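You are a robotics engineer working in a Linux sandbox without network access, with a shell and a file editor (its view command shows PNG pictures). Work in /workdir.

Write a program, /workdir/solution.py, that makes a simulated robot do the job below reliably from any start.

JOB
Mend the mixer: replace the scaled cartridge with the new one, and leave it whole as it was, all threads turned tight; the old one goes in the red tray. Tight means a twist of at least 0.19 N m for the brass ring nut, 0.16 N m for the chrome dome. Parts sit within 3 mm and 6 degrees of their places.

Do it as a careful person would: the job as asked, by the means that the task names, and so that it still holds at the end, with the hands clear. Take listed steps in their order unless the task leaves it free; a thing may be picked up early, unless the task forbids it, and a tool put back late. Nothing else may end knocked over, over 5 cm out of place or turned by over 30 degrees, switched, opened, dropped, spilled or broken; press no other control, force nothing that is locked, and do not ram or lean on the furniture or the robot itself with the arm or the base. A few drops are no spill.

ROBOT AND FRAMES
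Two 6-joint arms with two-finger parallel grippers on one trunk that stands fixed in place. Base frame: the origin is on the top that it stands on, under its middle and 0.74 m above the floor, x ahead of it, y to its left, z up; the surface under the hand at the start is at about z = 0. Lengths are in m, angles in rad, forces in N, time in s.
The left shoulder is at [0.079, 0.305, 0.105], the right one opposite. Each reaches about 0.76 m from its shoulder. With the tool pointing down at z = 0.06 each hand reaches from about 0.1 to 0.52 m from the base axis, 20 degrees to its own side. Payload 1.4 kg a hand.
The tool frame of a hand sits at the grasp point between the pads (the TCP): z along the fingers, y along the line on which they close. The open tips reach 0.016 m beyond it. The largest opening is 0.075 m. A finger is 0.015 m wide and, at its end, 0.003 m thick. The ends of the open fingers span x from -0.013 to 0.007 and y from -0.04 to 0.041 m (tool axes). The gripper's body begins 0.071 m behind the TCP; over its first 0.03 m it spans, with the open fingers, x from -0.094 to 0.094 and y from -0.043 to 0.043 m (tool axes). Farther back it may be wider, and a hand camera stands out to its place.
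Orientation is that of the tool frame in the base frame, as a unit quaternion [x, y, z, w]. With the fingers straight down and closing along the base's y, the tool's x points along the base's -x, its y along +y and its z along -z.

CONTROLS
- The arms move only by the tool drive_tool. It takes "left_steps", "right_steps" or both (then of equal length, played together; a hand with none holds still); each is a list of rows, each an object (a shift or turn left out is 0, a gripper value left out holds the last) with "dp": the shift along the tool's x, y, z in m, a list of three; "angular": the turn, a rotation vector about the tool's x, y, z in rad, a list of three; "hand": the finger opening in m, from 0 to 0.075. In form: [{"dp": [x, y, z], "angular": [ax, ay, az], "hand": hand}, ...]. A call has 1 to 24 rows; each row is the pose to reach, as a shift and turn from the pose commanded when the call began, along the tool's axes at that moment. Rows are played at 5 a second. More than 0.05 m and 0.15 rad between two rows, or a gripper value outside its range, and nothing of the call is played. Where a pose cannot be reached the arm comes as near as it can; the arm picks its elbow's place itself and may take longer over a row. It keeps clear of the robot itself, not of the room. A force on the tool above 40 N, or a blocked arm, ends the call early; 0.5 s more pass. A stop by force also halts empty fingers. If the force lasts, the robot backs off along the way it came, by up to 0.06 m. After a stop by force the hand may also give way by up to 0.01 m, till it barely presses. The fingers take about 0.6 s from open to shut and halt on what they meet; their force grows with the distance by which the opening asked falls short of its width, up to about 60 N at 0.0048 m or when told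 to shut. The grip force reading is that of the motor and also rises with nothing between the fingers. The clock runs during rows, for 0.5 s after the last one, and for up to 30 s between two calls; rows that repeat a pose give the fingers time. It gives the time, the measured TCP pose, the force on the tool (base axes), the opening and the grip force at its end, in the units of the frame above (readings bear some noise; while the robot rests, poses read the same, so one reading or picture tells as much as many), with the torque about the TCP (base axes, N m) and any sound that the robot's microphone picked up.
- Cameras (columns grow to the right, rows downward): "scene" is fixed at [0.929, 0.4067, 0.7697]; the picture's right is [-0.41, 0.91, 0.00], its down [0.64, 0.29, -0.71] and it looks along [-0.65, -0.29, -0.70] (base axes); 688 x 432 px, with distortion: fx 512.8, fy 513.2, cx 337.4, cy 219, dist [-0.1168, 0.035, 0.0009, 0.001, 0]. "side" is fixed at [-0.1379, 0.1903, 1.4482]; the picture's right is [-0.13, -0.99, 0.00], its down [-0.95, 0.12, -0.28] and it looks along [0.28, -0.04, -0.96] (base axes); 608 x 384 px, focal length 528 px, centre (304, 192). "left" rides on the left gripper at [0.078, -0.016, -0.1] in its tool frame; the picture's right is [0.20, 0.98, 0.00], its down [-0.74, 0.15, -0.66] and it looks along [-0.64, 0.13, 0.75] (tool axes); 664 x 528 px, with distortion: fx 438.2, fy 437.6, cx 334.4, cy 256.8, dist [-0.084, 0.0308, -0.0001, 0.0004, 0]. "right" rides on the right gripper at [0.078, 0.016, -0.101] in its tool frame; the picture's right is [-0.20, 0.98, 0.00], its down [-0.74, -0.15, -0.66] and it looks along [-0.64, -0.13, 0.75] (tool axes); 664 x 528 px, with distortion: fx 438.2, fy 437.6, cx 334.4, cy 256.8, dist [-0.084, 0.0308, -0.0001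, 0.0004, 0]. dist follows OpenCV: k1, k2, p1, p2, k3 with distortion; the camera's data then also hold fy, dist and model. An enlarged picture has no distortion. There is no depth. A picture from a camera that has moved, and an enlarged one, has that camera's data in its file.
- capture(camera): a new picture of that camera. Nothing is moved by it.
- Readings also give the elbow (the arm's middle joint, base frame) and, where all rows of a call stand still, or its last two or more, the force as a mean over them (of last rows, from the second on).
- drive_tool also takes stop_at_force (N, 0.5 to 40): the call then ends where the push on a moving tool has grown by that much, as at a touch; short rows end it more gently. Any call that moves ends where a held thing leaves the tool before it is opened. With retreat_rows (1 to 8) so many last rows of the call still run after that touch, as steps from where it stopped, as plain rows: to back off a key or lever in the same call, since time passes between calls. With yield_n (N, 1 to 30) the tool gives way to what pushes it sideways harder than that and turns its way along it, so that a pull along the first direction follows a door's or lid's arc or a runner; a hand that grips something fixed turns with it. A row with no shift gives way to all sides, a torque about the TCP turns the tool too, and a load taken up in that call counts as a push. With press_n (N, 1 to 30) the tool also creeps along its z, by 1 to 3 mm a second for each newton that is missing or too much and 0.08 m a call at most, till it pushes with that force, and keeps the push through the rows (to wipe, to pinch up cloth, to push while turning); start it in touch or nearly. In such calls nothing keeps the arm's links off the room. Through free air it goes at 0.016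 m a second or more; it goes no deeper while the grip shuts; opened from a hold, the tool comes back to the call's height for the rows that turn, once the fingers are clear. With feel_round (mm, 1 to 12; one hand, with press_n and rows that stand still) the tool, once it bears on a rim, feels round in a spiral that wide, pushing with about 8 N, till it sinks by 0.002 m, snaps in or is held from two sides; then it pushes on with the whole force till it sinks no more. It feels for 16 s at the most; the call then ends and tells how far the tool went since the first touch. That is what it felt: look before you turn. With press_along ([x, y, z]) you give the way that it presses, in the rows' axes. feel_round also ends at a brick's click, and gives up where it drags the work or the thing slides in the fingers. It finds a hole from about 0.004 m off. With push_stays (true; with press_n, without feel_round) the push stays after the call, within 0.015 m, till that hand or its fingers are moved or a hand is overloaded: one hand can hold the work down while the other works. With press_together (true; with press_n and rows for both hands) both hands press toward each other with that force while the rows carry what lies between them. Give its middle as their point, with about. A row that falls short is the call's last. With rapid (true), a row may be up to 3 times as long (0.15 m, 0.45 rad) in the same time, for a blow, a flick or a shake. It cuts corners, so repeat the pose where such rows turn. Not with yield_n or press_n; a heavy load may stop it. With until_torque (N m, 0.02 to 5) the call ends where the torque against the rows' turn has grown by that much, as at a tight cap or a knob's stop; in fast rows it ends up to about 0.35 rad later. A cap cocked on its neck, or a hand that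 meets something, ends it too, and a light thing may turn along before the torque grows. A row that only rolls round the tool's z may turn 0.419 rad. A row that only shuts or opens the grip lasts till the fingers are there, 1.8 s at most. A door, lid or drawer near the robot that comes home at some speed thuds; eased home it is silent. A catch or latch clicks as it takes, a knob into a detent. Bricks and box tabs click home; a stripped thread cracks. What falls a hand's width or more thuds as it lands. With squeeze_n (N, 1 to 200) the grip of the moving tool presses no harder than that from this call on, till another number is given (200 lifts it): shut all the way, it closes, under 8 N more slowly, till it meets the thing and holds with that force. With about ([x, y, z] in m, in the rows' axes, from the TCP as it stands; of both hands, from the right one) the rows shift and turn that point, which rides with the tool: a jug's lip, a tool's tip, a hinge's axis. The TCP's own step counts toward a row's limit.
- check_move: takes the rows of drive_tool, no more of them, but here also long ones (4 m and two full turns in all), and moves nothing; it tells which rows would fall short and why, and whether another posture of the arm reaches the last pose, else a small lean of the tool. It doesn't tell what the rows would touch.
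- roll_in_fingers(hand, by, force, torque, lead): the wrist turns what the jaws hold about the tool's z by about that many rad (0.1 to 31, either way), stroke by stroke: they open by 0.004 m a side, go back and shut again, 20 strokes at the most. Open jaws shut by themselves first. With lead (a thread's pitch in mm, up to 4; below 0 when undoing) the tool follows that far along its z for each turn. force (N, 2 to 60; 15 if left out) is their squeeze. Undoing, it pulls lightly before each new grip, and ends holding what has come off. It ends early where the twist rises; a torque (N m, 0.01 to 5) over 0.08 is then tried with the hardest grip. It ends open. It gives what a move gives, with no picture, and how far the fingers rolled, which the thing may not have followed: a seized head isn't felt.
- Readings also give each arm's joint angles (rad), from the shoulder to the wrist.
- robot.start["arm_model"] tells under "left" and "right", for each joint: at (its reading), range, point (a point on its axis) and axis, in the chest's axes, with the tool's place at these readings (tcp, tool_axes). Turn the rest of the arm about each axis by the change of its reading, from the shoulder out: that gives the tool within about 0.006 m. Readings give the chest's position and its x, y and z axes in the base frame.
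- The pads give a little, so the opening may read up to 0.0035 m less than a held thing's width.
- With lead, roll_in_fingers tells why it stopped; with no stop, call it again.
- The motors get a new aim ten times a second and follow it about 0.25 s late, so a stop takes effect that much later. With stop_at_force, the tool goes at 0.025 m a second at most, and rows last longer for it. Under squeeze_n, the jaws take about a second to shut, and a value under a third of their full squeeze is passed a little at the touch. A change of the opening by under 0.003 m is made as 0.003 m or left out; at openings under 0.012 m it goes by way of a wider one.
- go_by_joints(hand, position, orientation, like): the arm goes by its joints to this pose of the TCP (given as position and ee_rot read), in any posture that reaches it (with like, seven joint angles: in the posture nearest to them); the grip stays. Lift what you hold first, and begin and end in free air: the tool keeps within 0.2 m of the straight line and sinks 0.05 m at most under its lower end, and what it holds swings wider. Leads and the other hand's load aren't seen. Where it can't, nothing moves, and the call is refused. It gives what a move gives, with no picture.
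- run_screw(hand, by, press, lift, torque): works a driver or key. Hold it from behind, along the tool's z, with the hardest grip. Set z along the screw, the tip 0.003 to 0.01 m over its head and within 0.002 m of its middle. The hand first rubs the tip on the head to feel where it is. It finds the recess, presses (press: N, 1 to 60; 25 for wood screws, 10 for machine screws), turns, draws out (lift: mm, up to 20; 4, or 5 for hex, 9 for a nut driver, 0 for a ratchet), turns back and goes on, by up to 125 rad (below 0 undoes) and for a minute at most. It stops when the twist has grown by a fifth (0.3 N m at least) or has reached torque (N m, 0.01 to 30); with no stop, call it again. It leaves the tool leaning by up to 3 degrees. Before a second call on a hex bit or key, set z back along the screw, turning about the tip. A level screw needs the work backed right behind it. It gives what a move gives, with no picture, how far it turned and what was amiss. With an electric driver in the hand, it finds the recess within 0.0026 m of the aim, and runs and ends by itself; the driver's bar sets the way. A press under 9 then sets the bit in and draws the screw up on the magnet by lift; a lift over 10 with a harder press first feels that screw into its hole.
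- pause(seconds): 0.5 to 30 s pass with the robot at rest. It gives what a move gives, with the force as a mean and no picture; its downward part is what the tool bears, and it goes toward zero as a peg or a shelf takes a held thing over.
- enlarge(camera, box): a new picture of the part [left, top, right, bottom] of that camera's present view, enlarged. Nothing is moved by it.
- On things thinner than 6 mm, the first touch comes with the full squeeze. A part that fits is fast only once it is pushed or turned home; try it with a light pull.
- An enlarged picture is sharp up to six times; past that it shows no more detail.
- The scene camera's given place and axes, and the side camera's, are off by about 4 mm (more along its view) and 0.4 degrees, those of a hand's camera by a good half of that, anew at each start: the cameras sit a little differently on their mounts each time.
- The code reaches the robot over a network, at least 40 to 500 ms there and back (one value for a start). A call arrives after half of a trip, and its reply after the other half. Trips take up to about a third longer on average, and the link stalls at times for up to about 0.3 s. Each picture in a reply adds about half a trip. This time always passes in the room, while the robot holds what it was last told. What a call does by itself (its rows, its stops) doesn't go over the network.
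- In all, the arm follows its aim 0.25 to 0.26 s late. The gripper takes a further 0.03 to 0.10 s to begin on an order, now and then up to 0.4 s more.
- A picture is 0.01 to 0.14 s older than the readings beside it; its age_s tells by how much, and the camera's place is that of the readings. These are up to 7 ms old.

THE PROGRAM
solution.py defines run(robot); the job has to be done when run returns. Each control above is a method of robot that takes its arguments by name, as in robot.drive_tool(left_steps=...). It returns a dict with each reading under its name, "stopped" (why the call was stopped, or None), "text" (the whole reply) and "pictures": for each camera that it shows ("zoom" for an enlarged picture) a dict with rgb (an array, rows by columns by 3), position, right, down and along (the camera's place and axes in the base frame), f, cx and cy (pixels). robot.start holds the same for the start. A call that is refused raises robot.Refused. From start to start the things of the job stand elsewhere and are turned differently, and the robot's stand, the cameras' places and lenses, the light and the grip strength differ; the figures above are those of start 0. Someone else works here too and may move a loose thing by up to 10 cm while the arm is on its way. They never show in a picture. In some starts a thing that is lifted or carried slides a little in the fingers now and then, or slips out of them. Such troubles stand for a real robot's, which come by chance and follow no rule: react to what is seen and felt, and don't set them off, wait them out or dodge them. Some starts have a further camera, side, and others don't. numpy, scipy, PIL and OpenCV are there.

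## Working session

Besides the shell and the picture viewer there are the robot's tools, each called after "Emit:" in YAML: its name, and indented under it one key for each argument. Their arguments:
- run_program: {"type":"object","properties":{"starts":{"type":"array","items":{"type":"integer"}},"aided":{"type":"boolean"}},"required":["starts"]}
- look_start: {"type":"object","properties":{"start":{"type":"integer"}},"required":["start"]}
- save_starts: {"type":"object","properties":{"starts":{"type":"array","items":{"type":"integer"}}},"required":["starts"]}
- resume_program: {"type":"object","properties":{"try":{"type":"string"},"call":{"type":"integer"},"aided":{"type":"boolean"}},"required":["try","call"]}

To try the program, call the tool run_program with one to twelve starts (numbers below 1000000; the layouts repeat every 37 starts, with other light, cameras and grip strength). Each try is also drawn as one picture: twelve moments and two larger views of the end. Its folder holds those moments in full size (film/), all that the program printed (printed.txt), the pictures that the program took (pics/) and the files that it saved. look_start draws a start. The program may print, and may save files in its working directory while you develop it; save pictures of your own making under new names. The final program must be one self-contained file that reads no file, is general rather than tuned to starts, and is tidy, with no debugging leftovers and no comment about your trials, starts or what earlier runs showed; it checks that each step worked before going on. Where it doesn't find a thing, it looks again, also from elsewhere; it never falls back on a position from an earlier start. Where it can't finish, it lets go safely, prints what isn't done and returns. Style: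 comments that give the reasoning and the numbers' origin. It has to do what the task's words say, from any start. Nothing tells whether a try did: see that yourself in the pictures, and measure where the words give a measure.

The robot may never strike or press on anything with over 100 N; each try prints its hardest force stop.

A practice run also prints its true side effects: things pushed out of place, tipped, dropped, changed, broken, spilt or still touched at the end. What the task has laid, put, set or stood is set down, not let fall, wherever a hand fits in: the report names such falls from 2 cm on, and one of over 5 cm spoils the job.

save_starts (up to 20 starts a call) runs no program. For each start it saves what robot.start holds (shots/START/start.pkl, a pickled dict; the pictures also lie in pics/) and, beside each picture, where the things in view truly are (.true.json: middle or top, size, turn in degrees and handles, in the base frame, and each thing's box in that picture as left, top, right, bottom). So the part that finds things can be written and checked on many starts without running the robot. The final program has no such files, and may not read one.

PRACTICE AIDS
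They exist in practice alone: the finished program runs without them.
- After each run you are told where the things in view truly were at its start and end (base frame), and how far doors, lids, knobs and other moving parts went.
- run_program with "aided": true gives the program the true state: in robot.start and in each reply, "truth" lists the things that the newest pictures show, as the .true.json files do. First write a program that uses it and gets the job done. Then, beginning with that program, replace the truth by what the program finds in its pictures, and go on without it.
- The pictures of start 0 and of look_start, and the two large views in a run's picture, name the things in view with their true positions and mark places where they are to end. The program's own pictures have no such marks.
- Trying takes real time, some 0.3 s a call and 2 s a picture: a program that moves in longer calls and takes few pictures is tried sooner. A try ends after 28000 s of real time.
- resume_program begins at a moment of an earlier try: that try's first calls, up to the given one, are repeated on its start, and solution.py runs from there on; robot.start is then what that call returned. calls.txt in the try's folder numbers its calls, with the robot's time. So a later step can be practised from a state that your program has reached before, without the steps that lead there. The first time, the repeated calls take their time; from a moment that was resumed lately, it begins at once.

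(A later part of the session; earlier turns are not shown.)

View /workdir/m.png

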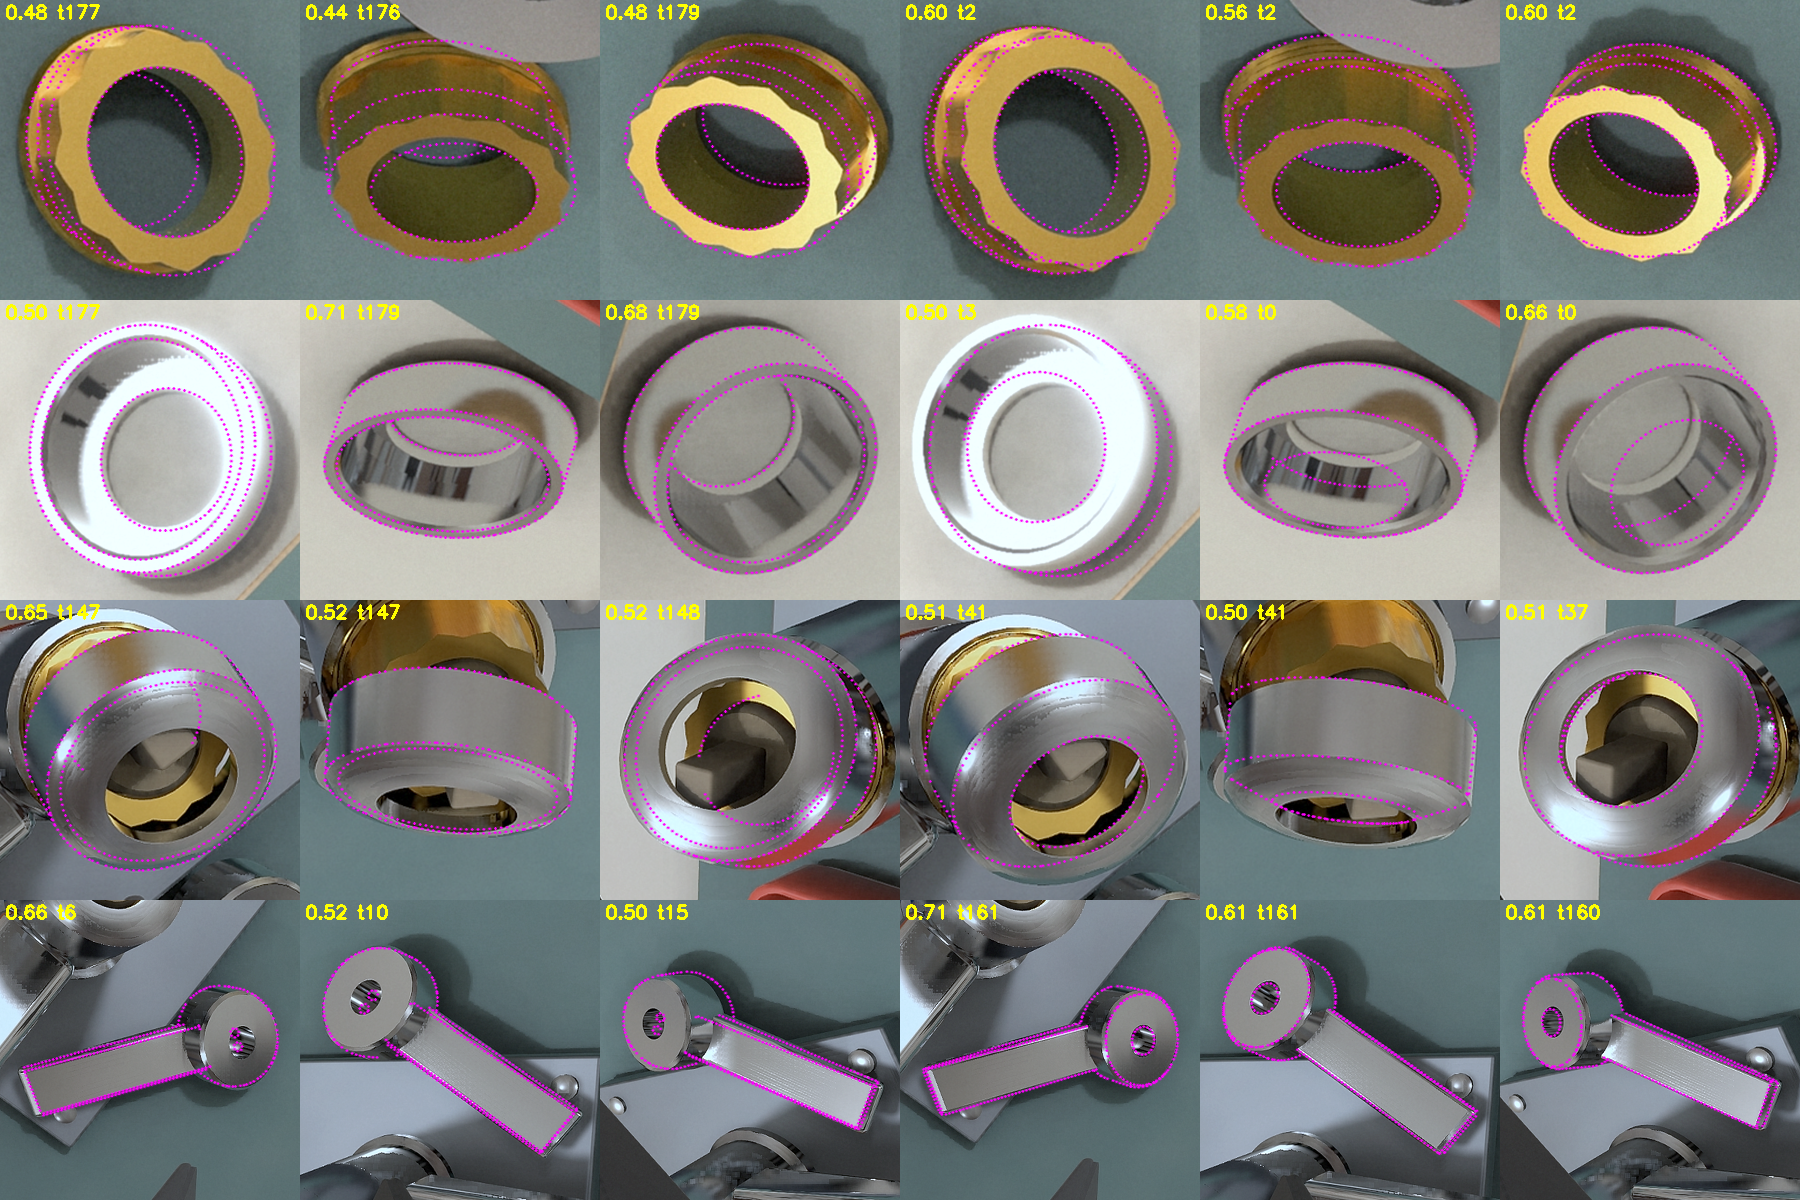

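```bash
cd /workdir && wc -l src/*.py && cat src/p1_base.py
```

```text
   676 src/p1_base.py
    54 src/p2_views.py
   177 src/p3_calib.py
   176 src/p4_parts.py
   378 src/p5_bench.py
   669 src/p6_job.py
  2130 total
"""Mend the mixer: swap its scaled cartridge for the new one and put it together again.

The left hand does all the work, guided by its own camera.  The joint readings are some
degrees off, so the arm is first calibrated against the board and the mixer's base plate.
After that each part is measured in a picture right before it is gripped, and once more in
the fingers before it is fitted.  Lengths are in m, angles in rad, unless said otherwise.
"""
import copy
import math
from functools import cached_property, lru_cache

import cv2
import numpy as np
from scipy.spatial import ConvexHull
from scipy.spatial.transform import Rotation

MM = 1e-3
UP = np.array([0.0, 0.0, 1.0])


class GiveUp(Exception):
    """The job cannot go on."""


class Mishap(Exception):
    """A step went wrong, but may be tried again."""


# ---------------------------------------------------------------------------- geometry

def unit(v):
    v = np.asarray(v, float)
    return v / (np.linalg.norm(v, axis=-1, keepdims=True) + 1e-12)


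def wrap(angle, period=2 * math.pi):
    return (angle + period / 2) % period - period / 2


def turn(vector):
    """Rotation matrix of a rotation vector."""
    return cv2.Rodrigues(np.asarray(vector, float))[0]


def rotvec(matrix):
    return Rotation.from_matrix(matrix).as_rotvec()


def heading(yaw):
    return np.array([math.cos(yaw), math.sin(yaw), 0.0])


def gap(a, b):
    """Distance between two points, seen from above."""
    return math.hypot(a[0] - b[0], a[1] - b[1])


class Pose:
    """A rigid placement: position p and rotation matrix R."""

    def __init__(self, p=(0, 0, 0), R=None):
        self.p = np.array(p, float)
        self.R = np.eye(3) if R is None else np.array(R, float)

    def __matmul__(self, other):
        return Pose(self.p + self.R @ other.p, self.R @ other.R)

    def __call__(self, points):
        return np.asarray(points, float) @ self.R.T + self.p

    def inv(self):
        return Pose(-self.R.T @ self.p, self.R.T)

    def shifted(self, by):
        return Pose(self.p + by, self.R)

    def raised(self, by):
        return self.shifted(by * UP)

    def turned(self, vector, about=None):
        """Turned by a rotation vector about a point (its own origin if none is given)."""
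        about = self.p if about is None else about
        R = turn(vector)
        return Pose(about + R @ (self.p - about), R @ self.R)

    def toward(self, other, share):
        return Pose(self.p + share * (other.p - self.p),
                    turn(share * rotvec(other.R @ self.R.T)) @ self.R)

    def offset(self, other):
        """Distance and angle to another pose."""
        return np.linalg.norm(other.p - self.p), np.linalg.norm(rotvec(other.R @ self.R.T))

    @property
    def yaw(self):
        return math.atan2(self.R[1, 0], self.R[0, 0])

    @property
    def tilt(self):
        return math.acos(np.clip(self.R[2, 2], -1, 1))


def standing(p, yaw=0.0):
    return Pose(p, turn(yaw * UP))


def pointing_down(p, yaw, lean=0.0):
    """Tool pose with the fingers down, leaning toward `yaw`, the way its camera then looks."""
    return Pose(p, turn(yaw * UP) @ turn([0, -lean, 0]) @ np.diag([-1.0, 1.0, -1.0]))


def box(x, y, z):
    """Corners of the box with these ranges."""
    return np.array([(a, b, c) for a in x for b in y for c in z], float)


def grid(*ranges):
    """All combinations of the values in these ranges, one a row."""
    return np.stack(np.meshgrid(*ranges, indexing='ij'), -1).reshape(-1, len(ranges))


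def lathe(*profile, sides=48):
    """Points of a body of revolution, from (radius, height) pairs."""
    angles = np.arange(sides) * 2 * math.pi / sides
    return np.array([(r * math.cos(a), r * math.sin(a), z) for r, z in profile for a in angles])


def along_lines(corners, step, closed=False):
    """Points spaced along a chain of straight lines, and their tangents."""
    corners = np.array(corners, float)
    points, tangents = [], []
    for a, b in zip(corners, np.roll(corners, -1, 0) if closed else corners[1:]):
        count = math.ceil(np.linalg.norm(b - a) / step)
        points.append(a + np.outer((np.arange(count) + 0.5) / count, b - a))
        tangents.append(np.tile((b - a) / count, (count, 1)))
    return np.concatenate(points), np.concatenate(tangents)


class Solid:
    """Convex hull of some points, for tests of what hides or touches what."""

    def __init__(self, points):
        self.hull = ConvexHull(points)
        planes = np.unique(np.round(self.hull.equations, 5), axis=0)
        self.normals, self.levels = planes[:, :3], planes[:, 3]

    def edges(self):
        """Each edge's two ends, and the normals of the two faces that meet in it."""
        hull = self.hull
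        for face, neighbours in enumerate(hull.neighbors):
            for k, other in enumerate(neighbours):
                normals = hull.equations[[face, other], :3]
                if other > face and normals[0] @ normals[1] < 0.9999:
                    yield hull.points[np.delete(hull.simplices[face], k)], normals

    def distance(self, points):
        """A lower bound of each point's distance; negative inside."""
        return (points @ self.normals.T + self.levels).max(1)

    def span(self, eye, points, grown=0.0):
        """Where each line of sight enters and leaves the solid, grown by that much all round."""
        outside = self.normals @ eye + self.levels - grown
        rate = (points - eye) @ self.normals.T
        with np.errstate(divide='ignore', invalid='ignore'):
            crossing = -outside / rate
        return (np.where(rate < 0, crossing, 0.0).max(1, initial=0.0),
                np.where(rate >= 0, crossing, 1.0).min(1, initial=1.0))

    def hides(self, eye, points, grown=0.0):
        return np.less(*self.span(eye, points, grown))


class Shape:
    """A rigid thing made of convex solids, with rings marked on it and maybe a bore.  Given in mm."""

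    def __init__(self, *solids, rings=(), bore=None):
        self.solids = [Solid(np.array(points) * MM) for points in solids]
        self.bore = None if bore is None else Solid(bore * MM)
        self.rings = [np.array(ring) * MM for ring in rings]
        self.corners = np.concatenate([s.hull.points[s.hull.vertices] for s in self.solids])

    @cached_property
    def edges(self):
        """Short pieces of all edges: middle, vector, and the normals to both sides."""
        lines = [(*along_lines(ends, 1.5 * MM), normals)
                 for solid in self.solids for ends, normals in solid.edges()]
        lines += [(*along_lines(ring, 1.5 * MM, True), np.array([UP, UP])) for ring in self.rings]
        return (np.concatenate([points for points, _, _ in lines]),
                np.concatenate([vectors for _, vectors, _ in lines]),
                np.concatenate([np.tile(normals, (len(points), 1, 1)) for points, _, normals in lines]))

    @cached_property
    def probes(self):
        """Points some 6 mm apart along the edges, for tests of clearance."""
        points = np.r_[self.corners, self.edges[0]]
        return points[np.unique(np.round(points / (6 * MM)), axis=0, return_index=True)[1]]

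    def hides(self, eye, points, grown=0.0):
        return np.any([solid.hides(eye, points, grown) for solid in self.solids], 0)

    def distance(self, points, most=0.05):
        """How near the nearest of the points comes, if nearer than `most`."""
        near = ((points > self.corners.min(0) - most) & (points < self.corners.max(0) + most)).all(1)
        return min(solid.distance(points[near]).min(initial=most) for solid in self.solids)

    def outline(self, eye):
        """The pieces that show as edges from there: silhouettes, sharp creases and rings."""
        points, vectors, normals = self.edges
        facing = np.einsum('nik,nk->ni', normals, eye - points) > 0
        bend = (normals[:, 0] * normals[:, 1]).sum(1)
        shown = (facing[:, 0] != facing[:, 1]) | (facing[:, 0] & (bend < 0.8)) | (bend == 1)
        points, vectors = points[shown], vectors[shown]
        enter, leave = np.stack([solid.span(eye, points, -0.15 * MM) for solid in self.solids], 1)
        hidden = enter < leave
        if self.bore:
            hollow = self.bore.span(eye, points, 0.15 * MM)
            hidden &= (enter < hollow[0]) | (leave > hollow[1])
        return points[~hidden.any(0)], vectors[~hidden.any(0)]


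# ---------------------------------------------------------------------------- the arm

TIP = 16.5 * MM     # how far the finger tips reach past the TCP
OPEN = 0.075

# One finger, in mm and tool axes, y counted outward from its pad.  Traced in the hand
# camera's pictures: the outer front edge, and the pad's tip and slanting back edge.
FINGER_OUTER = np.array([(6.4, 3.4, 13.1), (6.8, 7.7, -12.8), (6.9, 23.2, -50.2)]) * MM
FINGER_INNER = np.array([(6.2, 0.0, 13.8), (-7.1, 0.0, 13.9), (-50.0, 2.2, -36.5)]) * MM


@lru_cache(maxsize=None)
def hand_shape(opening_mm, with_camera=False):
    """Fingers, their brackets, the gripper's plate and motor, and the camera on its stalk.

    In mm and tool axes, as traced in enlarged side views of the hand.
    """
    waist = [(7, 0, -13), (7, 7.7, -13), (-30, 0, -13), (-30, 7.7, -13)]
    end = waist + box((-7, 6.5), (0, 3.4), (14,)).tolist()
    root = waist + box((-62, 7), (1, 23), (-50,)).tolist()
    bracket = box((-92, 8), (0, 24), (-72, -48))
    solids = [(np.array(piece) + [0, opening_mm / 2, 0]) * [1, side, 1]
              for side in (-1, 1) for piece in (end, root, bracket)]
    solids += [box((-94, 14), (-45, 45), (-84, -66)), box((-92, -12), (-32, 32), (-160, -84))]
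    if with_camera:
        solids.append(np.r_[box((-12,), (-3, 3), (-113, -107)), box((74, 98), (-29, -5), (-122, -98))])
    return Shape(*solids)


# The arm's foot is a post on a plate, about its first joint; the controller sees their hull.
FOOT_HULL = Solid(np.r_[box((-36, 36), (-100, 100), (0, 5)), lathe((33, 62), sides=16)] * MM)


class Kinematics:
    """Forward and inverse kinematics of the six moving joints, from the robot's arm model."""

    def __init__(self, start, side):
        model = start['arm_model'][side]
        chest = Pose(start['chest position'], np.array(start['chest axes']).T)
        self.moving = [i for i, (low, high) in enumerate(model['range']) if high > low]
        self.home = np.array(model['at'])[self.moving]
        self.limits = np.array(model['range'])[self.moving]
        self.points = chest(np.array(model['point'])[self.moving])
        self.axes = unit(np.array(model['axis'])[self.moving] @ chest.R.T)
        self.tool = chest @ Pose(model['tcp'], turn(rotvec(np.array(model['tool_axes']).T)))

    def forward(self, q):
        """Tool pose, and a point and the direction of each joint's axis."""
        R, shift = np.eye(3), np.zeros(3)
        points, axes = np.empty((6, 3)), np.empty((6, 3))
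        for i in range(6):
            points[i], axes[i] = R @ self.points[i] + shift, R @ self.axes[i]
            R = R @ turn(self.axes[i] * (q[i] - self.home[i]))
            shift = points[i] - R @ self.points[i]
        return Pose(shift, R) @ self.tool, points, axes

    def inverse(self, goal, seed):
        """Joint angles near the seed that give this pose, limits aside; None if there are none."""
        q = np.array(seed, float)
        for _ in range(30):
            pose, points, axes = self.forward(q)
            error = np.r_[goal.p - pose.p, rotvec(goal.R @ pose.R.T)]
            if np.abs(error).max() < 1e-5:
                return q
            jacobian = np.r_[np.cross(axes, pose.p - points).T, axes.T]
            step = np.linalg.solve(jacobian.T @ jacobian + 1e-6 * np.eye(6), jacobian.T @ error)
            q += step * min(1.0, 0.5 / np.abs(step).max())
        return None

    def room(self, q):
        """How far each joint is from its nearer limit."""
        return np.minimum(q - self.limits[:, 0], self.limits[:, 1] - q)

    def weight(self, q):
        """Gravity torque on each joint.  Rough link masses (kg) do: the sag per N m is fitted."""
        pose, at, axes = self.forward(q)
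        centres = np.array([(at[1] + at[2]) / 2, (at[2] + at[3]) / 2, (at[3] + at[4]) / 2,
                            at[5], pose([-0.045, 0, -0.09])])
        loads = np.outer([1.4, 1.0, 0.5, 0.4, 0.8], -9.81 * UP)
        moments = np.cross(centres[None] - at[:, None], loads[None])
        return (np.einsum('jk,jlk->jl', axes, moments) * np.triu(np.ones((6, 5)), -1)).sum(1)


class Arm:
    """One arm, moved in true poses: each is turned into readings through the error model.

    The model (`errors`) holds each joint's offset, sag per N m and play, a shift and turn of
    the hand on the wrist, the height and tilt of the arm's foot, and a stretch of the space.
    """
    OFFSET, SAG, PLAY = slice(0, 6), slice(6, 12), slice(12, 18)
    HAND_SHIFT, HAND_TURN, FOOT, STRETCH = slice(18, 21), slice(21, 24), slice(24, 27), slice(27, 36)
    PITCH = 3           # the wrist joint that limits how high the hand can point straight down
    SPARE = 0.08        # kept from each joint's limit: the controller keeps 0.035, friction takes 0.03
    ROW = 0.04, 0.13    # longest row used, a little under the 0.05 m and 0.15 rad allowed

    def __init__(self, robot, side):
        self.robot, self.side = robot, side
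        self.kin = Kinematics(robot.start, side)
        self.errors = np.zeros(36)
        self.given_mount = self.kin.tool.inv() @ camera_pose(robot.start['pictures'][side])
        self.mount, self.white = self.given_mount, np.ones(3)
        self.heard = ''
        self.take(robot.start)
        self.aim = self.read        # the pose that the next rows count from

    def locate(self, read, angles):
        q = self.kin.inverse(read, angles)
        self.read, self.q = read, angles if q is None else q

    def take(self, reply):
        side = self.side
        axes = Rotation.from_quat(reply[side + '_ee_rot']).as_matrix()
        self.locate(Pose(reply[side + '_position'], axes),
                    np.array(reply[side + '_joint angles'])[self.kin.moving])
        self.width = reply[side + '_width']
        self.force = np.array(reply.get(side + '_mean force', reply[side + '_ft_force']))
        self.torque = np.array(reply[side + '_wrist_torque'])
        self.stopped = reply.get('stopped') or ('out of reach' in reply.get('text', '') and 'out of reach')
        self.heard += str(reply.get('heard') or '')

    def frames(self):
        """The foot's and the hand's errors as poses, and the stretch as a matrix."""
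        height, roll, pitch = self.errors[self.FOOT]
        return (Pose(height * UP, turn([roll, pitch, 0])),
                Pose(self.errors[self.HAND_SHIFT], turn(self.errors[self.HAND_TURN])),
                np.eye(3) + self.errors[self.STRETCH].reshape(3, 3))
< truncated lines 355-377 >
...ool.p - self.kin.tool.p)[:, None])]

    @property
    def pose(self):
        """Where the tool truly is."""
        return self.pose_at(self.q)

    @property
    def goal(self):
        """Where the tool is told to be; it differs from `pose` while the hand presses."""
        return self.pose_at(self.kin.inverse(self.aim, self.q))

    def joints_for(self, pose, seed=None):
        """Readings at which the tool truly has this pose, limits aside."""
        foot, hand, stretch = self.frames()
        pose = Pose(self.kin.tool.p + np.linalg.solve(stretch, pose.p - self.kin.tool.p), pose.R)
        bent = self.kin.inverse(foot.inv() @ pose @ hand.inv(),
                                self.kin.home if seed is None else seed)
        if bent is None:
            return None
        return bent - self.bend(bent - self.bend(bent - self.errors[self.OFFSET]))

    def room(self, pose):
        """How far the joints stay from their limits at this pose; below 0 it is out of reach."""
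        q = self.joints_for(pose)
        return -1.0 if q is None else self.kin.room(q).min()

    def clearance(self, q, tool, hand):
        """How far the hand keeps from the arm's own foot, shoulder and upper arm (70 mm thick).

        The calibration leaves the foot's place open, but the TCP reads within a few mm of it.
        """
        read, at, _ = self.kin.forward(q)
        points = Pose(read.p, tool.R)(hand.probes)
        rods = np.r_[np.linspace(at[0], at[1], 4), np.linspace(at[1], at[2], 14)]
        return min(np.linalg.norm(points[:, None] - rods, axis=2).min() - 35 * MM,
                   FOOT_HULL.distance(points - at[0] * [1, 1, 0]).min() + 5 * MM)

    def allows(self, *poses):
        """Whether the controller would take the tool from where it is through these poses."""
        rows = [self.row(self.kin.forward(self.joints_for(pose))[0]) for pose in poses]
        return 'fall short' not in self.robot.check_move(**{self.side + '_steps': rows})['text']

    def bearing(self, point):
        """Direction from the shoulder to a point."""
        away = point - self.kin.points[0]
        return math.atan2(away[1], away[0])

    def leaned(self, pose):
        """The pose, leaned outward about the TCP just as far as the wrist needs."""
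        across = np.cross(heading(self.bearing(pose.p)), UP)
        q = None
        for _ in range(12):
            q = self.joints_for(pose, q)
            short = 0.1 if q is None else self.SPARE - self.kin.room(q)[self.PITCH]
            if short < 0.002:
                break
            pose = pose.turned(across * min(0.6 * short, 0.15))
        return pose

    def row(self, read):
        """The row that takes the tool to a pose, given as it would read."""
        step = self.aim.inv() @ read
        return {'dp': step.p.tolist(), 'angular': rotvec(step.R).tolist()}

    def play(self, joints, **options):
        """Drive through these readings, one row each; False if the robot stopped on the way."""
        if any(q is None or self.kin.room(q).min() < -0.005 for q in joints):
            raise Mishap('a move is out of reach')
        poses = [self.kin.forward(q)[0] for q in joints]
        for first in range(0, len(poses), 24):
            rows = [self.row(pose) for pose in poses[first:first + 24]]
            try:
                self.take(self.robot.drive_tool(**{self.side + '_steps': rows}, **options))
            except self.robot.Refused as refusal:
                raise Mishap(f'a move was refused: {refusal}') from refusal
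            self.aim = self.read if self.stopped else poses[first:first + 24][-1]
            if self.stopped:
                return False
        return True

    def follow(self, path, pace=ROW, rest=1, **options):
        """Drive along path(0..1), a curve of true poses, in rows no longer than `pace`."""
        probes = [path(share) for share in np.linspace(0, 1, 9)]
        longest = np.max([a.offset(b) for a, b in zip(probes, probes[1:])], axis=0)
        count = max(1, math.ceil(8 * (longest / pace).max() - 0.01))
        joints = [self.q]
        for i in range(count):
            joints.append(self.joints_for(path((i + 1) / count), joints[-1]))
        return self.play(joints[1:] + joints[-1:] * rest, **options)

    def push(self, goal, step=2 * MM, rest=2, **options):
        """A slow straight move that may end in contact; the soft joints then do the pressing."""
        start = self.goal
        return self.follow(lambda share: start.toward(goal, share), (step, 0.03), rest, **options)

    def press(self, goal, give, stage=3 * MM):
        """Push toward a goal in stages, till the tool lags by `give`; returns how far it is short.

        The force reading holds too much friction to stop on, but the lag tells: 1 mm is 3 N.
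        """
        start, self.heard = self.goal, ''
        way, count = unit(goal.p - start.p), max(1, math.ceil(start.offset(goal)[0] / stage))
        for i in range(count):
            went = self.push(start.toward(goal, (i + 1) / count), rest=1)
            if not went or (self.goal.p - self.pose.p) @ way > give or 'snap' in self.heard:
                break
        return (goal.p - self.pose.p) @ way

    def ease(self):
        """Stop pushing or pulling, so that the hand stays put when the fingers open."""
        self.push(self.pose, rest=1)

    def arrived(self, unhindered):
        """After a move through free air, count on from the measured pose, so errors don't add."""
        if not unhindered:
            raise Mishap(f'a move ended early: {self.stopped}')
        self.aim = self.read

    def move(self, goal, step=0.03, **options):
        """A straight move through free air, leaning where the wrist needs it."""
        start, goal = self.goal, self.leaned(goal)
        self.arrived(self.follow(lambda share: self.leaned(start.toward(goal, share)),
                                 (step, 0.1), **options))

    def settle(self, goal, within=0.6 * MM):
        """Move to a pose and make up for the joints' friction, which leaves the tool short."""
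        goal = self.leaned(goal)
        for _ in range(4):
            self.move(goal, step=0.01)
            distance, angle = self.pose.offset(goal)
            if distance < within and angle < 0.012:
                break

    def swing(self, q):
        """Go to a posture by the joints, the fingers lifted so as not to dip on the way."""
        start = self.kin.inverse(self.aim, self.q)
        floor = min(self.pose.p[2], self.pose_at(q).p[2], 0.23) - 2 * MM
        for lift in np.arange(0, 1, 0.1):
            def path(share):
                bow = np.eye(6)[self.PITCH] * lift * math.sin(math.pi * share)
                return self.pose_at(start + share * (q - start) - bow)
            if all(path(share).p[2] > floor for share in np.linspace(0, 1, 13)):
                break
        self.arrived(self.follow(path, (0.035, 0.12), rest=2))

    def fingers(self, width, squeeze=200):
        """Open or shut the fingers where the hand is; returns the opening reached."""
        rows = [{'hand': float(width)}] * 4
        self.take(self.robot.drive_tool(**{self.side + '_steps': rows}, squeeze_n=squeeze))
        if self.stopped:
            self.aim = self.read
        return self.width

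    def look(self, at=None, radius=0.0):
        """A picture from the hand camera: all of it, or enlarged round a ball at that place."""
        if at is None:
            picture = self.robot.capture(camera=self.side)['pictures'][self.side]
        else:
            reply = self.robot.enlarge(camera=self.side, box=self.window(at, radius))
            picture = reply['pictures']['zoom']
        # The arm may have crept on since its last reading; the picture's own pose tells.
        self.locate(camera_pose(picture) @ self.given_mount.inv(), self.q)
        return View(picture, self)

    def window(self, at, radius):
        lens = self.robot.start['pictures'][self.side]
        size = np.array(lens['rgb'].shape[1::-1])
        x, y, depth = (self.pose @ self.mount).inv()(at)
        depth = max(depth, 0.05)
        half = np.clip(lens['f'] * radius / depth / size[1], 0.1, 0.5) * size
        middle = np.array([lens['cx'], lens['cy']]) + lens['f'] * np.array([x, y]) / depth
        middle = np.clip(middle, half, size - half)
        return [int(round(v)) for v in np.r_[middle - half, middle + half]]


# ---------------------------------------------------------------------------- pictures

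def camera_pose(picture):
    axes = np.array([picture['right'], picture['down'], picture['along']]).T
    return Pose(picture['position'], turn(rotvec(axes)))


class View:
    """A picture from the hand camera, with the state of the arm that took it."""

    def __init__(self, picture, arm):
        self.rgb = np.asarray(picture['rgb'])
        self.size = np.array(self.rgb.shape[1::-1])
        self.focal = np.array([picture['f'], picture.get('fy', picture['f'])], float)
        self.centre = np.array([picture['cx'], picture['cy']], float)
        self.distortion = np.array(picture.get('dist', np.zeros(5)), float)
        self.arm, self.q, self.width = arm, arm.q, arm.width
        self.tool, self.slack = arm.pose, np.zeros(6)
        self.hand = hand_shape(round(arm.width / MM))

    @property
    def camera(self):
        return self.tool @ self.arm.mount

    def smooth(self, sigma=0.8):
        return cv2.GaussianBlur((self.rgb / self.arm.white).astype(np.float32), (0, 0), sigma)

    @cached_property
    def off_green(self):
        """Zero on the board, lit or shaded (red 0.8, blue 0.98 of green); higher elsewhere."""
        return self.smooth() @ np.float32([1.25, -2.0, 1.02])

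    @cached_property
    def tones(self):
        """The picture on a scale on which shaded edges count nearly as much as lit ones."""
        return np.log(self.smooth() + 25)

    @cached_property
    def grain(self):
        """At each pixel the edge's direction, as cosine and sine of twice its angle.

        The length is near 1 on any clear edge, so strong edges don't outvote faint ones.
        """
        gx, gy = (cv2.Sobel(self.tones, -1, dx, 1 - dx, scale=1 / 8) for dx in (1, 0))
        xx, yy, xy = (gx * gx).sum(2), (gy * gy).sum(2), (gx * gy).sum(2)
        return np.dstack([xx - yy, 2 * xy]) / (xx + yy + np.float32(0.04 ** 2))[..., None]

    @cached_property
    def busy(self):
        """How dense the edges are round each pixel, from 0 on a plain surface up to 1."""
        return cv2.GaussianBlur((np.linalg.norm(self.grain, axis=2) > 0.6).astype(np.float32), (0, 0), 6)

    @cached_property
    def colours(self):
        """Masks by hue.  As log(G/R), log(B/G) the board measures 0.23, -0.02, the table 0, 0,
        the plate 0.08, 0.08, the tray -0.8, -0.1, a cartridge 0.7, 0.5 and brass -0.2, -0.5."""
        red, green, blue = np.log(self.smooth(1.5) + 4).transpose(2, 0, 1)
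        a, b = green - red, blue - green
        masks = {'green': (a - b > 0.13) & (a > 0.11) & (a < 0.38) & (b < 0.1) & (b > -0.18),
                 'red': (a < -0.4) & (b > 0.5 * a),
                 'blue': (a > 0.25) & (b > 0.22),
                 'brass': (a < -0.03) & (a > -0.5) & (b < -0.25)}
        return {name: cv2.medianBlur(mask.astype(np.uint8), 5) for name, mask in masks.items()}

    def project(self, points):
        local = self.camera.inv()(points)
        flat = local[..., :2] / np.maximum(local[..., 2:], 1e-3)
        x, y = flat[..., 0], flat[..., 1]
        k1, k2, p1, p2 = self.distortion[:4]
        r2 = np.minimum(x * x + y * y, 2.0)
        radial = 1 + k1 * r2 + k2 * r2 * r2
        bent = np.stack([x * radial + 2 * p1 * x * y + p2 * (r2 + 2 * x * x),
                         y * radial + 2 * p2 * x * y + p1 * (r2 + 2 * y * y)], -1)
        return self.centre + self.focal * bent

    def rays(self, pixels):
        matrix = np.diag([*self.focal, 1.0])
        matrix[:2, 2] = self.centre
        flat = cv2.undistortPoints(np.asarray(pixels, float).reshape(-1, 1, 2), matrix,
                                   self.distortion).reshape(-1, 2)
        return np.c_[flat, np.ones(len(flat))] @ self.camera.R.T

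    def on_level(self, pixels, z):
        rays, eye = self.rays(pixels), self.camera.p
        return eye + rays * ((z - eye[2]) / np.minimum(rays[:, 2], -0.05))[:, None]

    def sample(self, image, pixels):
        """Interpolated values of an image at any array of pixels."""
        flat = pixels.reshape(-1, 2).astype(np.float32)
        padded = np.r_[flat, np.zeros((512 - len(flat) % 512, 2), np.float32)]
        values = cv2.remap(image, padded.reshape(-1, 512, 2), None, cv2.INTER_LINEAR,
                           borderMode=cv2.BORDER_REPLICATE)
        return values.reshape(-1, *image.shape[2:])[:len(flat)].reshape(
            pixels.shape[:-1] + image.shape[2:])

    def framed(self, pixels, margin=3):
        return ((pixels > margin) & (pixels < self.size - 1 - margin)).all(-1)

    def sees(self, points, margin=3, clear=1.5 * MM):
        """Which points are in the picture, and not behind the hand itself."""
        seen = self.framed(self.project(points), margin) & (self.camera.inv()(points)[:, 2] > 0.03)
        return seen & ~self.hand.hides(self.arm.mount.p, self.tool.inv()(points), clear)

    def across(self, points, tangents):
        """Pixels of edge points, and the edges' unit normals in the picture."""
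        pixels = self.project(points)
        along = unit(self.project(points + 0.2 * MM * unit(tangents)) - pixels)
        return pixels, np.stack([along[..., 1], -along[..., 0]], -1)

    def slopes(self, points, normals):
        """How far each pixel moves along its normal, per m that its point moves."""
        moved = self.project(points[:, None] + 0.1 * MM * np.eye(3))
        return np.einsum('nik,nk->ni', moved - self.project(points)[:, None], normals) / (0.1 * MM)

    def profiles(self, image, pixels, normals, reach, breadth=2):
        """The image's rise per pixel across each edge, at steps of half a pixel."""
        steps = np.arange(-reach - 1, reach + 1.01, 0.5)
        along = np.stack([-normals[:, 1], normals[:, 0]], -1)
        grid = (pixels[:, None, None] + steps[:, None, None] * normals[:, None, None]
                + np.arange(-breadth, breadth + 1)[:, None] * along[:, None, None])
        values = self.sample(image, grid).mean(2)
        return steps[1:-1], values[:, 2:] - values[:, :-2]


def best_peaks(steps, rises, merit):
    """For each profile the peak of highest merit: its place, to a part of a pixel, and height."""
    peaks = (rises[:, 1:-1] >= rises[:, 2:]) & (rises[:, 1:-1] >= rises[:, :-2])
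    index = np.argmax(peaks * merit[:, 1:-1], 1) + 1
    rows = np.arange(len(index))
    before, top, after = (rises[rows, index + i] for i in (-1, 0, 1))
    between = (steps[1] - steps[0]) / 2 * np.clip((before - after) / np.minimum(before - 2 * top + after, -1e-6), -1, 1)
    return steps[index] + between, top * peaks[rows, index - 1]
```

```bash
cd /workdir && cat src/p2_views.py src/p3_calib.py
```

```text
# ---------------------------------------------------------------------------- where to look from

def postures(arm, toward, count, seed):
    """Random postures (as joint readings) with the hand over the table in a given direction."""
    rng = np.random.default_rng(seed)
    kin = arm.kin
    middle = np.array([kin.home[0] + arm.bearing(kin.tool.p) - toward, 0.0, 1.7, 1.25, math.pi / 2, 0.0])
    spread = np.array([0.7, 0.7, 0.6, 0.25, 0.7, 1.95])
    return [q for q in middle + spread * rng.uniform(-1, 1, (count, 6)) if kin.room(q).min() > arm.SPARE]


def foresee(arm, joints, points, allowed, margin=25):
    """The postures whose tool pose is allowed, and which of the points each would show."""
    view = View(arm.robot.start['pictures'][arm.side], arm)
    kept, shown = [], []
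    for q in joints:
        view.tool = arm.pose_at(q)
        if allowed(view.tool):
            steep = unit(view.camera.p - points)[:, 2] > 0.55
            kept.append(q)
            shown.append(view.sees(points, margin, 3 * MM) & steep)
    return np.array(kept).reshape(-1, 6), np.array(shown).reshape(-1, len(points))


def covering(joints, shown, count):
    """A few postures that between them show as many of the points as they can."""
    worth, chosen = np.ones(shown.shape[1]), []
    for _ in range(min(count, len(joints))):
        best = np.argmax(shown @ worth)
        chosen.append(joints[best])
        worth[shown[best]] *= 0.2
    return chosen


def spread_out(joints, traits, count):
    """Postures whose traits are as unlike each other as possible."""
    apart, chosen = np.linalg.norm(traits - traits.sum(0) / max(len(traits), 1), axis=1), []
    for _ in range(min(count, len(joints))):
        best = np.argmax(apart)
        distance = np.linalg.norm(traits - traits[best], axis=1)
        apart = np.minimum(apart, distance) if chosen else distance
        chosen.append(joints[best])
    return chosen


def tour(start, joints):
    """The postures in an order that makes for short moves."""
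    left, order = list(joints), []
    while left:
        start = left.pop(int(np.argmin([np.linalg.norm(q - start) for q in left])))
        order.append(start)
    return order


# ---------------------------------------------------------------------------- calibration

def robust_weights(residuals, scale):
    """Cauchy weights: a residual of several times the scale hardly counts."""
    return 1 / (1 + (residuals / scale) ** 2) / scale ** 2


def fit_mount(arm, views):
    """Find where the camera truly sits on the hand, from the outline of the open fingers.

    The fingers stay put in all pictures while the background changes, so the mean picture
    shows them dark on an even ground.
    """
    view = copy.copy(views[0])
    view.tool, arm.mount = Pose(), arm.given_mount
    light = np.mean([np.log(v.smooth().mean(2) + 10) for v in views], 0)
    points, tangents = [], []
    for side in (-1, 1):
        for line, sense in ((FINGER_OUTER, 1), (FINGER_INNER, -1)):
            p, t = along_lines((line + [0, view.width / 2, 0]) * [1, side, 1], 2.5 * MM)
            points.append(p)
            tangents.append(t * side * sense)
    points, tangents = np.concatenate(points), np.concatenate(tangents)
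    normals = view.across(points, tangents)[1]
    steps = np.arange(-8, 8.1) * MM
    shifts = grid(steps, steps, 1.5 * steps[::2]) @ arm.mount.R.T
    pixels = view.project(points + shifts[:, None])
    contrast = view.sample(light, pixels + 3 * normals) - view.sample(light, pixels - 3 * normals)
    shift = shifts[np.argmax(np.minimum(contrast, 0.4).mean(1))]
    for reach in (5, 3, 2, 2):
        pixels, normals = view.across(points + shift, tangents)
        steps, rises = view.profiles(light, pixels, normals, reach)
        offsets, heights = best_peaks(steps, rises, rises)
        slopes = view.slopes(points + shift, normals)
        weighted = slopes.T * robust_weights(offsets, reach / 3) * (heights > 0.02)
        shift = shift + np.linalg.solve(weighted @ slopes + np.eye(3), weighted @ offsets)
    if np.median(np.abs(offsets)) > 1:
        raise GiveUp('the fingers are not seen clearly enough to calibrate the camera')
    arm.mount = arm.given_mount.shifted(-shift)
    # The fingers are a neutral grey, which tells the colour of the light.
    faces = view.project(grid([6.5 * MM], [-1, 1], np.arange(-45, -20) * MM)
                         * [1, view.width / 2 + 5 * MM, 1] + shift)
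    grey = np.sum([v.sample(v.rgb, faces).mean(0) for v in views], 0)
    arm.white = grey / grey.mean()


class Plan:
    """The table seen from above, as a map of cells, from some pictures."""
    CELL = 4 * MM

    def __init__(self, views, middle, reach, level, relief=None):
        steps = np.arange(-reach, reach, self.CELL)
        self.cells = grid(middle[0] + steps, middle[1] + steps, [level])
        if relief:
            self.cells[:, 2] += relief(self.cells)
        self.views, self.shape = views, (len(steps), len(steps))
        self.seen = np.array([view.sees(self.cells) for view in views])

    def share(self, colour):
        """In what share of the pictures that show a cell it has this colour."""
        hits = [view.sample(view.colours[colour], view.project(self.cells)) for view in self.views]
        return (hits * self.seen).sum(0) / np.maximum(self.seen.sum(0), 1)

    def busy(self, unseen):
        """How dense the edges are at each cell, in the picture that shows it plainest."""
        values = [view.sample(view.busy, view.project(self.cells)) for view in self.views]
        return np.where(self.seen.any(0), np.where(self.seen, values, 1).min(0), unseen)

    def blobs(self, evidence):
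        """The middles of the patches where the evidence is above zero, the weightiest first."""
        evidence = cv2.GaussianBlur(evidence.reshape(self.shape).astype(np.float32), (0, 0), 1.5)
        count, labels = cv2.connectedComponents((evidence > 0).astype(np.uint8))
        weights = [(evidence * (labels == label)).ravel() for label in range(1, count)]
        return [(w.sum(), w @ self.cells / w.sum()) for w in sorted(weights, key=lambda w: -w.sum())]

    def rectangle(self, evidence, size):
        """Pose of the rectangle that covers the most evidence, and that sum over its area."""
        evidence = (evidence * self.seen.any(0)).reshape(self.shape).astype(np.float32)
        half = math.ceil(math.hypot(*size) / 2 / self.CELL)
        steps = np.arange(-half, half + 1) * self.CELL
        best = None, -1.0
        for yaw in np.radians(np.arange(0, 180, 2)):
            inset = np.array(size) / 2 - np.abs(grid(steps, steps) @ turn(yaw * UP)[:2, :2])
            kernel = np.clip(inset.min(1) / self.CELL + 0.5, 0, 1).reshape(len(steps), -1)
            sums = cv2.filter2D(evidence, -1, kernel / kernel.sum(), borderType=cv2.BORDER_CONSTANT)
            if sums.max() > best[1]:
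                best = standing(self.cells[sums.argmax()] * [1, 1, 0], yaw), sums.max()
        return best


class Landmark:
    """A flat rectangle of known size and height whose edges the arm is calibrated against."""

    def __init__(self, size, level, green_inside, pose):
        self.size, self.level, self.green_inside, self.pose = size, level, green_inside, pose
        corners = np.array([(1, 1, 0), (-1, 1, 0), (-1, -1, 0), (1, -1, 0)]) * [*size, 0] / 2
        self.points, tangents = along_lines(corners + level * UP, sum(size) / 90, closed=True)
        self.tangents = -tangents

    def covers(self, points, margin=0.0):
        return (np.abs(self.pose.inv()(points)[:, :2]) < np.array(self.size) / 2 + margin).all(1)

    def edges(self, view, reach, others):
        """Outline points, their normals in the picture, and how far off the edge is found."""
        points = self.pose(self.points)
        shown = view.sees(points, -reach if reach > 15 else reach + 3, 0 if reach > 15 else 3 * MM)
        for other in others:
            shown &= ~other.hides(view.camera.p, points, 2 * MM)
        pixels, normals = view.across(points[shown], self.tangents[shown] @ self.pose.R.T)
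        if reach > 15:
            # Far from the fit, the board's edge is where the last green ends, going outward.
            steps, rises = view.profiles(-view.colours['green'].astype(np.float32), pixels, normals, reach, 1)
            offsets, heights = best_peaks(steps, rises, (rises > 0.3) * (steps + reach + 1))
            found = heights > 0.3
            found &= view.sees(view.on_level(pixels + (offsets + 4)[:, None] * normals, self.level), 5, 3 * MM)
        else:
            steps, rises = view.profiles(view.off_green, pixels, normals, reach, 3)
            if self.green_inside:
                # The wooden rim gives a second rise farther out: take the first clear one.
                merit = (rises > 0.45 * rises.max(1, keepdims=True)) * (reach + 1 - steps)
            else:
                rises = -rises
                merit = rises
            offsets, heights = best_peaks(steps, rises, merit)
            found = heights > 2.0
        return points[shown][found], normals[found], offsets[found], shown.sum()


# What each of the arm's errors is expected to be at most, as a standard deviation.
ERROR_SPREAD = np.r_[np.radians([0.01, 3, 3, 3, 3, 3]), np.radians([0.001, 0.1, 0.3, 0.4, 0.8, 0.3]),
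                     [0.003] * 6, [2 * MM] * 3, np.radians([0.3] * 3),
                     4 * MM, np.radians([0.5, 1.2]), [0.007] * 9]
SLACK = np.radians([0.08] * 6)


def calibrate(arm, views, landmarks, reaches, others=()):
    """Fit the arm's errors and the landmarks' places so that all pictures agree (Gauss-Newton).

    Each picture also gets a little slack of its own in each joint, for what the model lacks.
    """
    own = len(arm.errors)
    first_view = own + 3 * len(landmarks)
    spread = np.r_[ERROR_SPREAD, np.ones(first_view - own), np.tile(SLACK, len(views))]
    for reach in reaches:
        rows, misses, tried = [], [], 0
        for i, view in enumerate(views):
            twists = arm.twists(view.q + view.slack)
            for k, landmark in enumerate(landmarks):
                points, normals, offsets, count = landmark.edges(view, reach, others)
                slopes = view.slopes(points, normals)
                row = np.zeros((len(points), len(spread)))
                row[:, :own] = -np.c_[slopes, np.cross(points, slopes)] @ twists.T
                row[:, own + 3 * k:][:, :3] = np.c_[slopes[:, :2], np.cross(points - landmark.pose.p, slopes)[:, 2]]
                row[:, first_view + 6 * i:][:, :6] = row[:, :6]
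                rows.append(row)
                misses.append(offsets)
                tried += count
        rows, misses = np.concatenate(rows), np.concatenate(misses)
        now = np.concatenate([arm.errors, np.zeros(first_view - own), *[v.slack for v in views]])
        step = np.zeros(len(spread))
        for scale in np.geomspace(reach / 2, max(reach / 12, 0.7), 6):
            # Neighbouring points share their errors, so each counts for a fraction only.
            weighted = rows.T * robust_weights(misses - rows @ step, scale) / 4
            step = np.linalg.solve(weighted @ rows + np.diag(spread ** -2), weighted @ misses - now / spread ** 2)
        arm.errors = arm.errors + step[:own]
        for landmark, (x, y, yaw) in zip(landmarks, step[own:first_view].reshape(-1, 3)):
            landmark.pose = landmark.pose.turned(yaw * UP).shifted([x, y, 0])
        for view, slack in zip(views, step[first_view:].reshape(-1, 6)):
            view.slack = view.slack + slack
            view.tool = arm.pose_at(view.q + view.slack)
    return np.sum(np.abs(misses - rows @ step) < 1.0) / max(tried, 1)


BOARD_SIZE, BOARD_TOP = (0.5978, 0.2578), 10 * MM
PLATE_SIZE, PLATE_TOP = (0.16, 0.12), 22.7 * MM
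```

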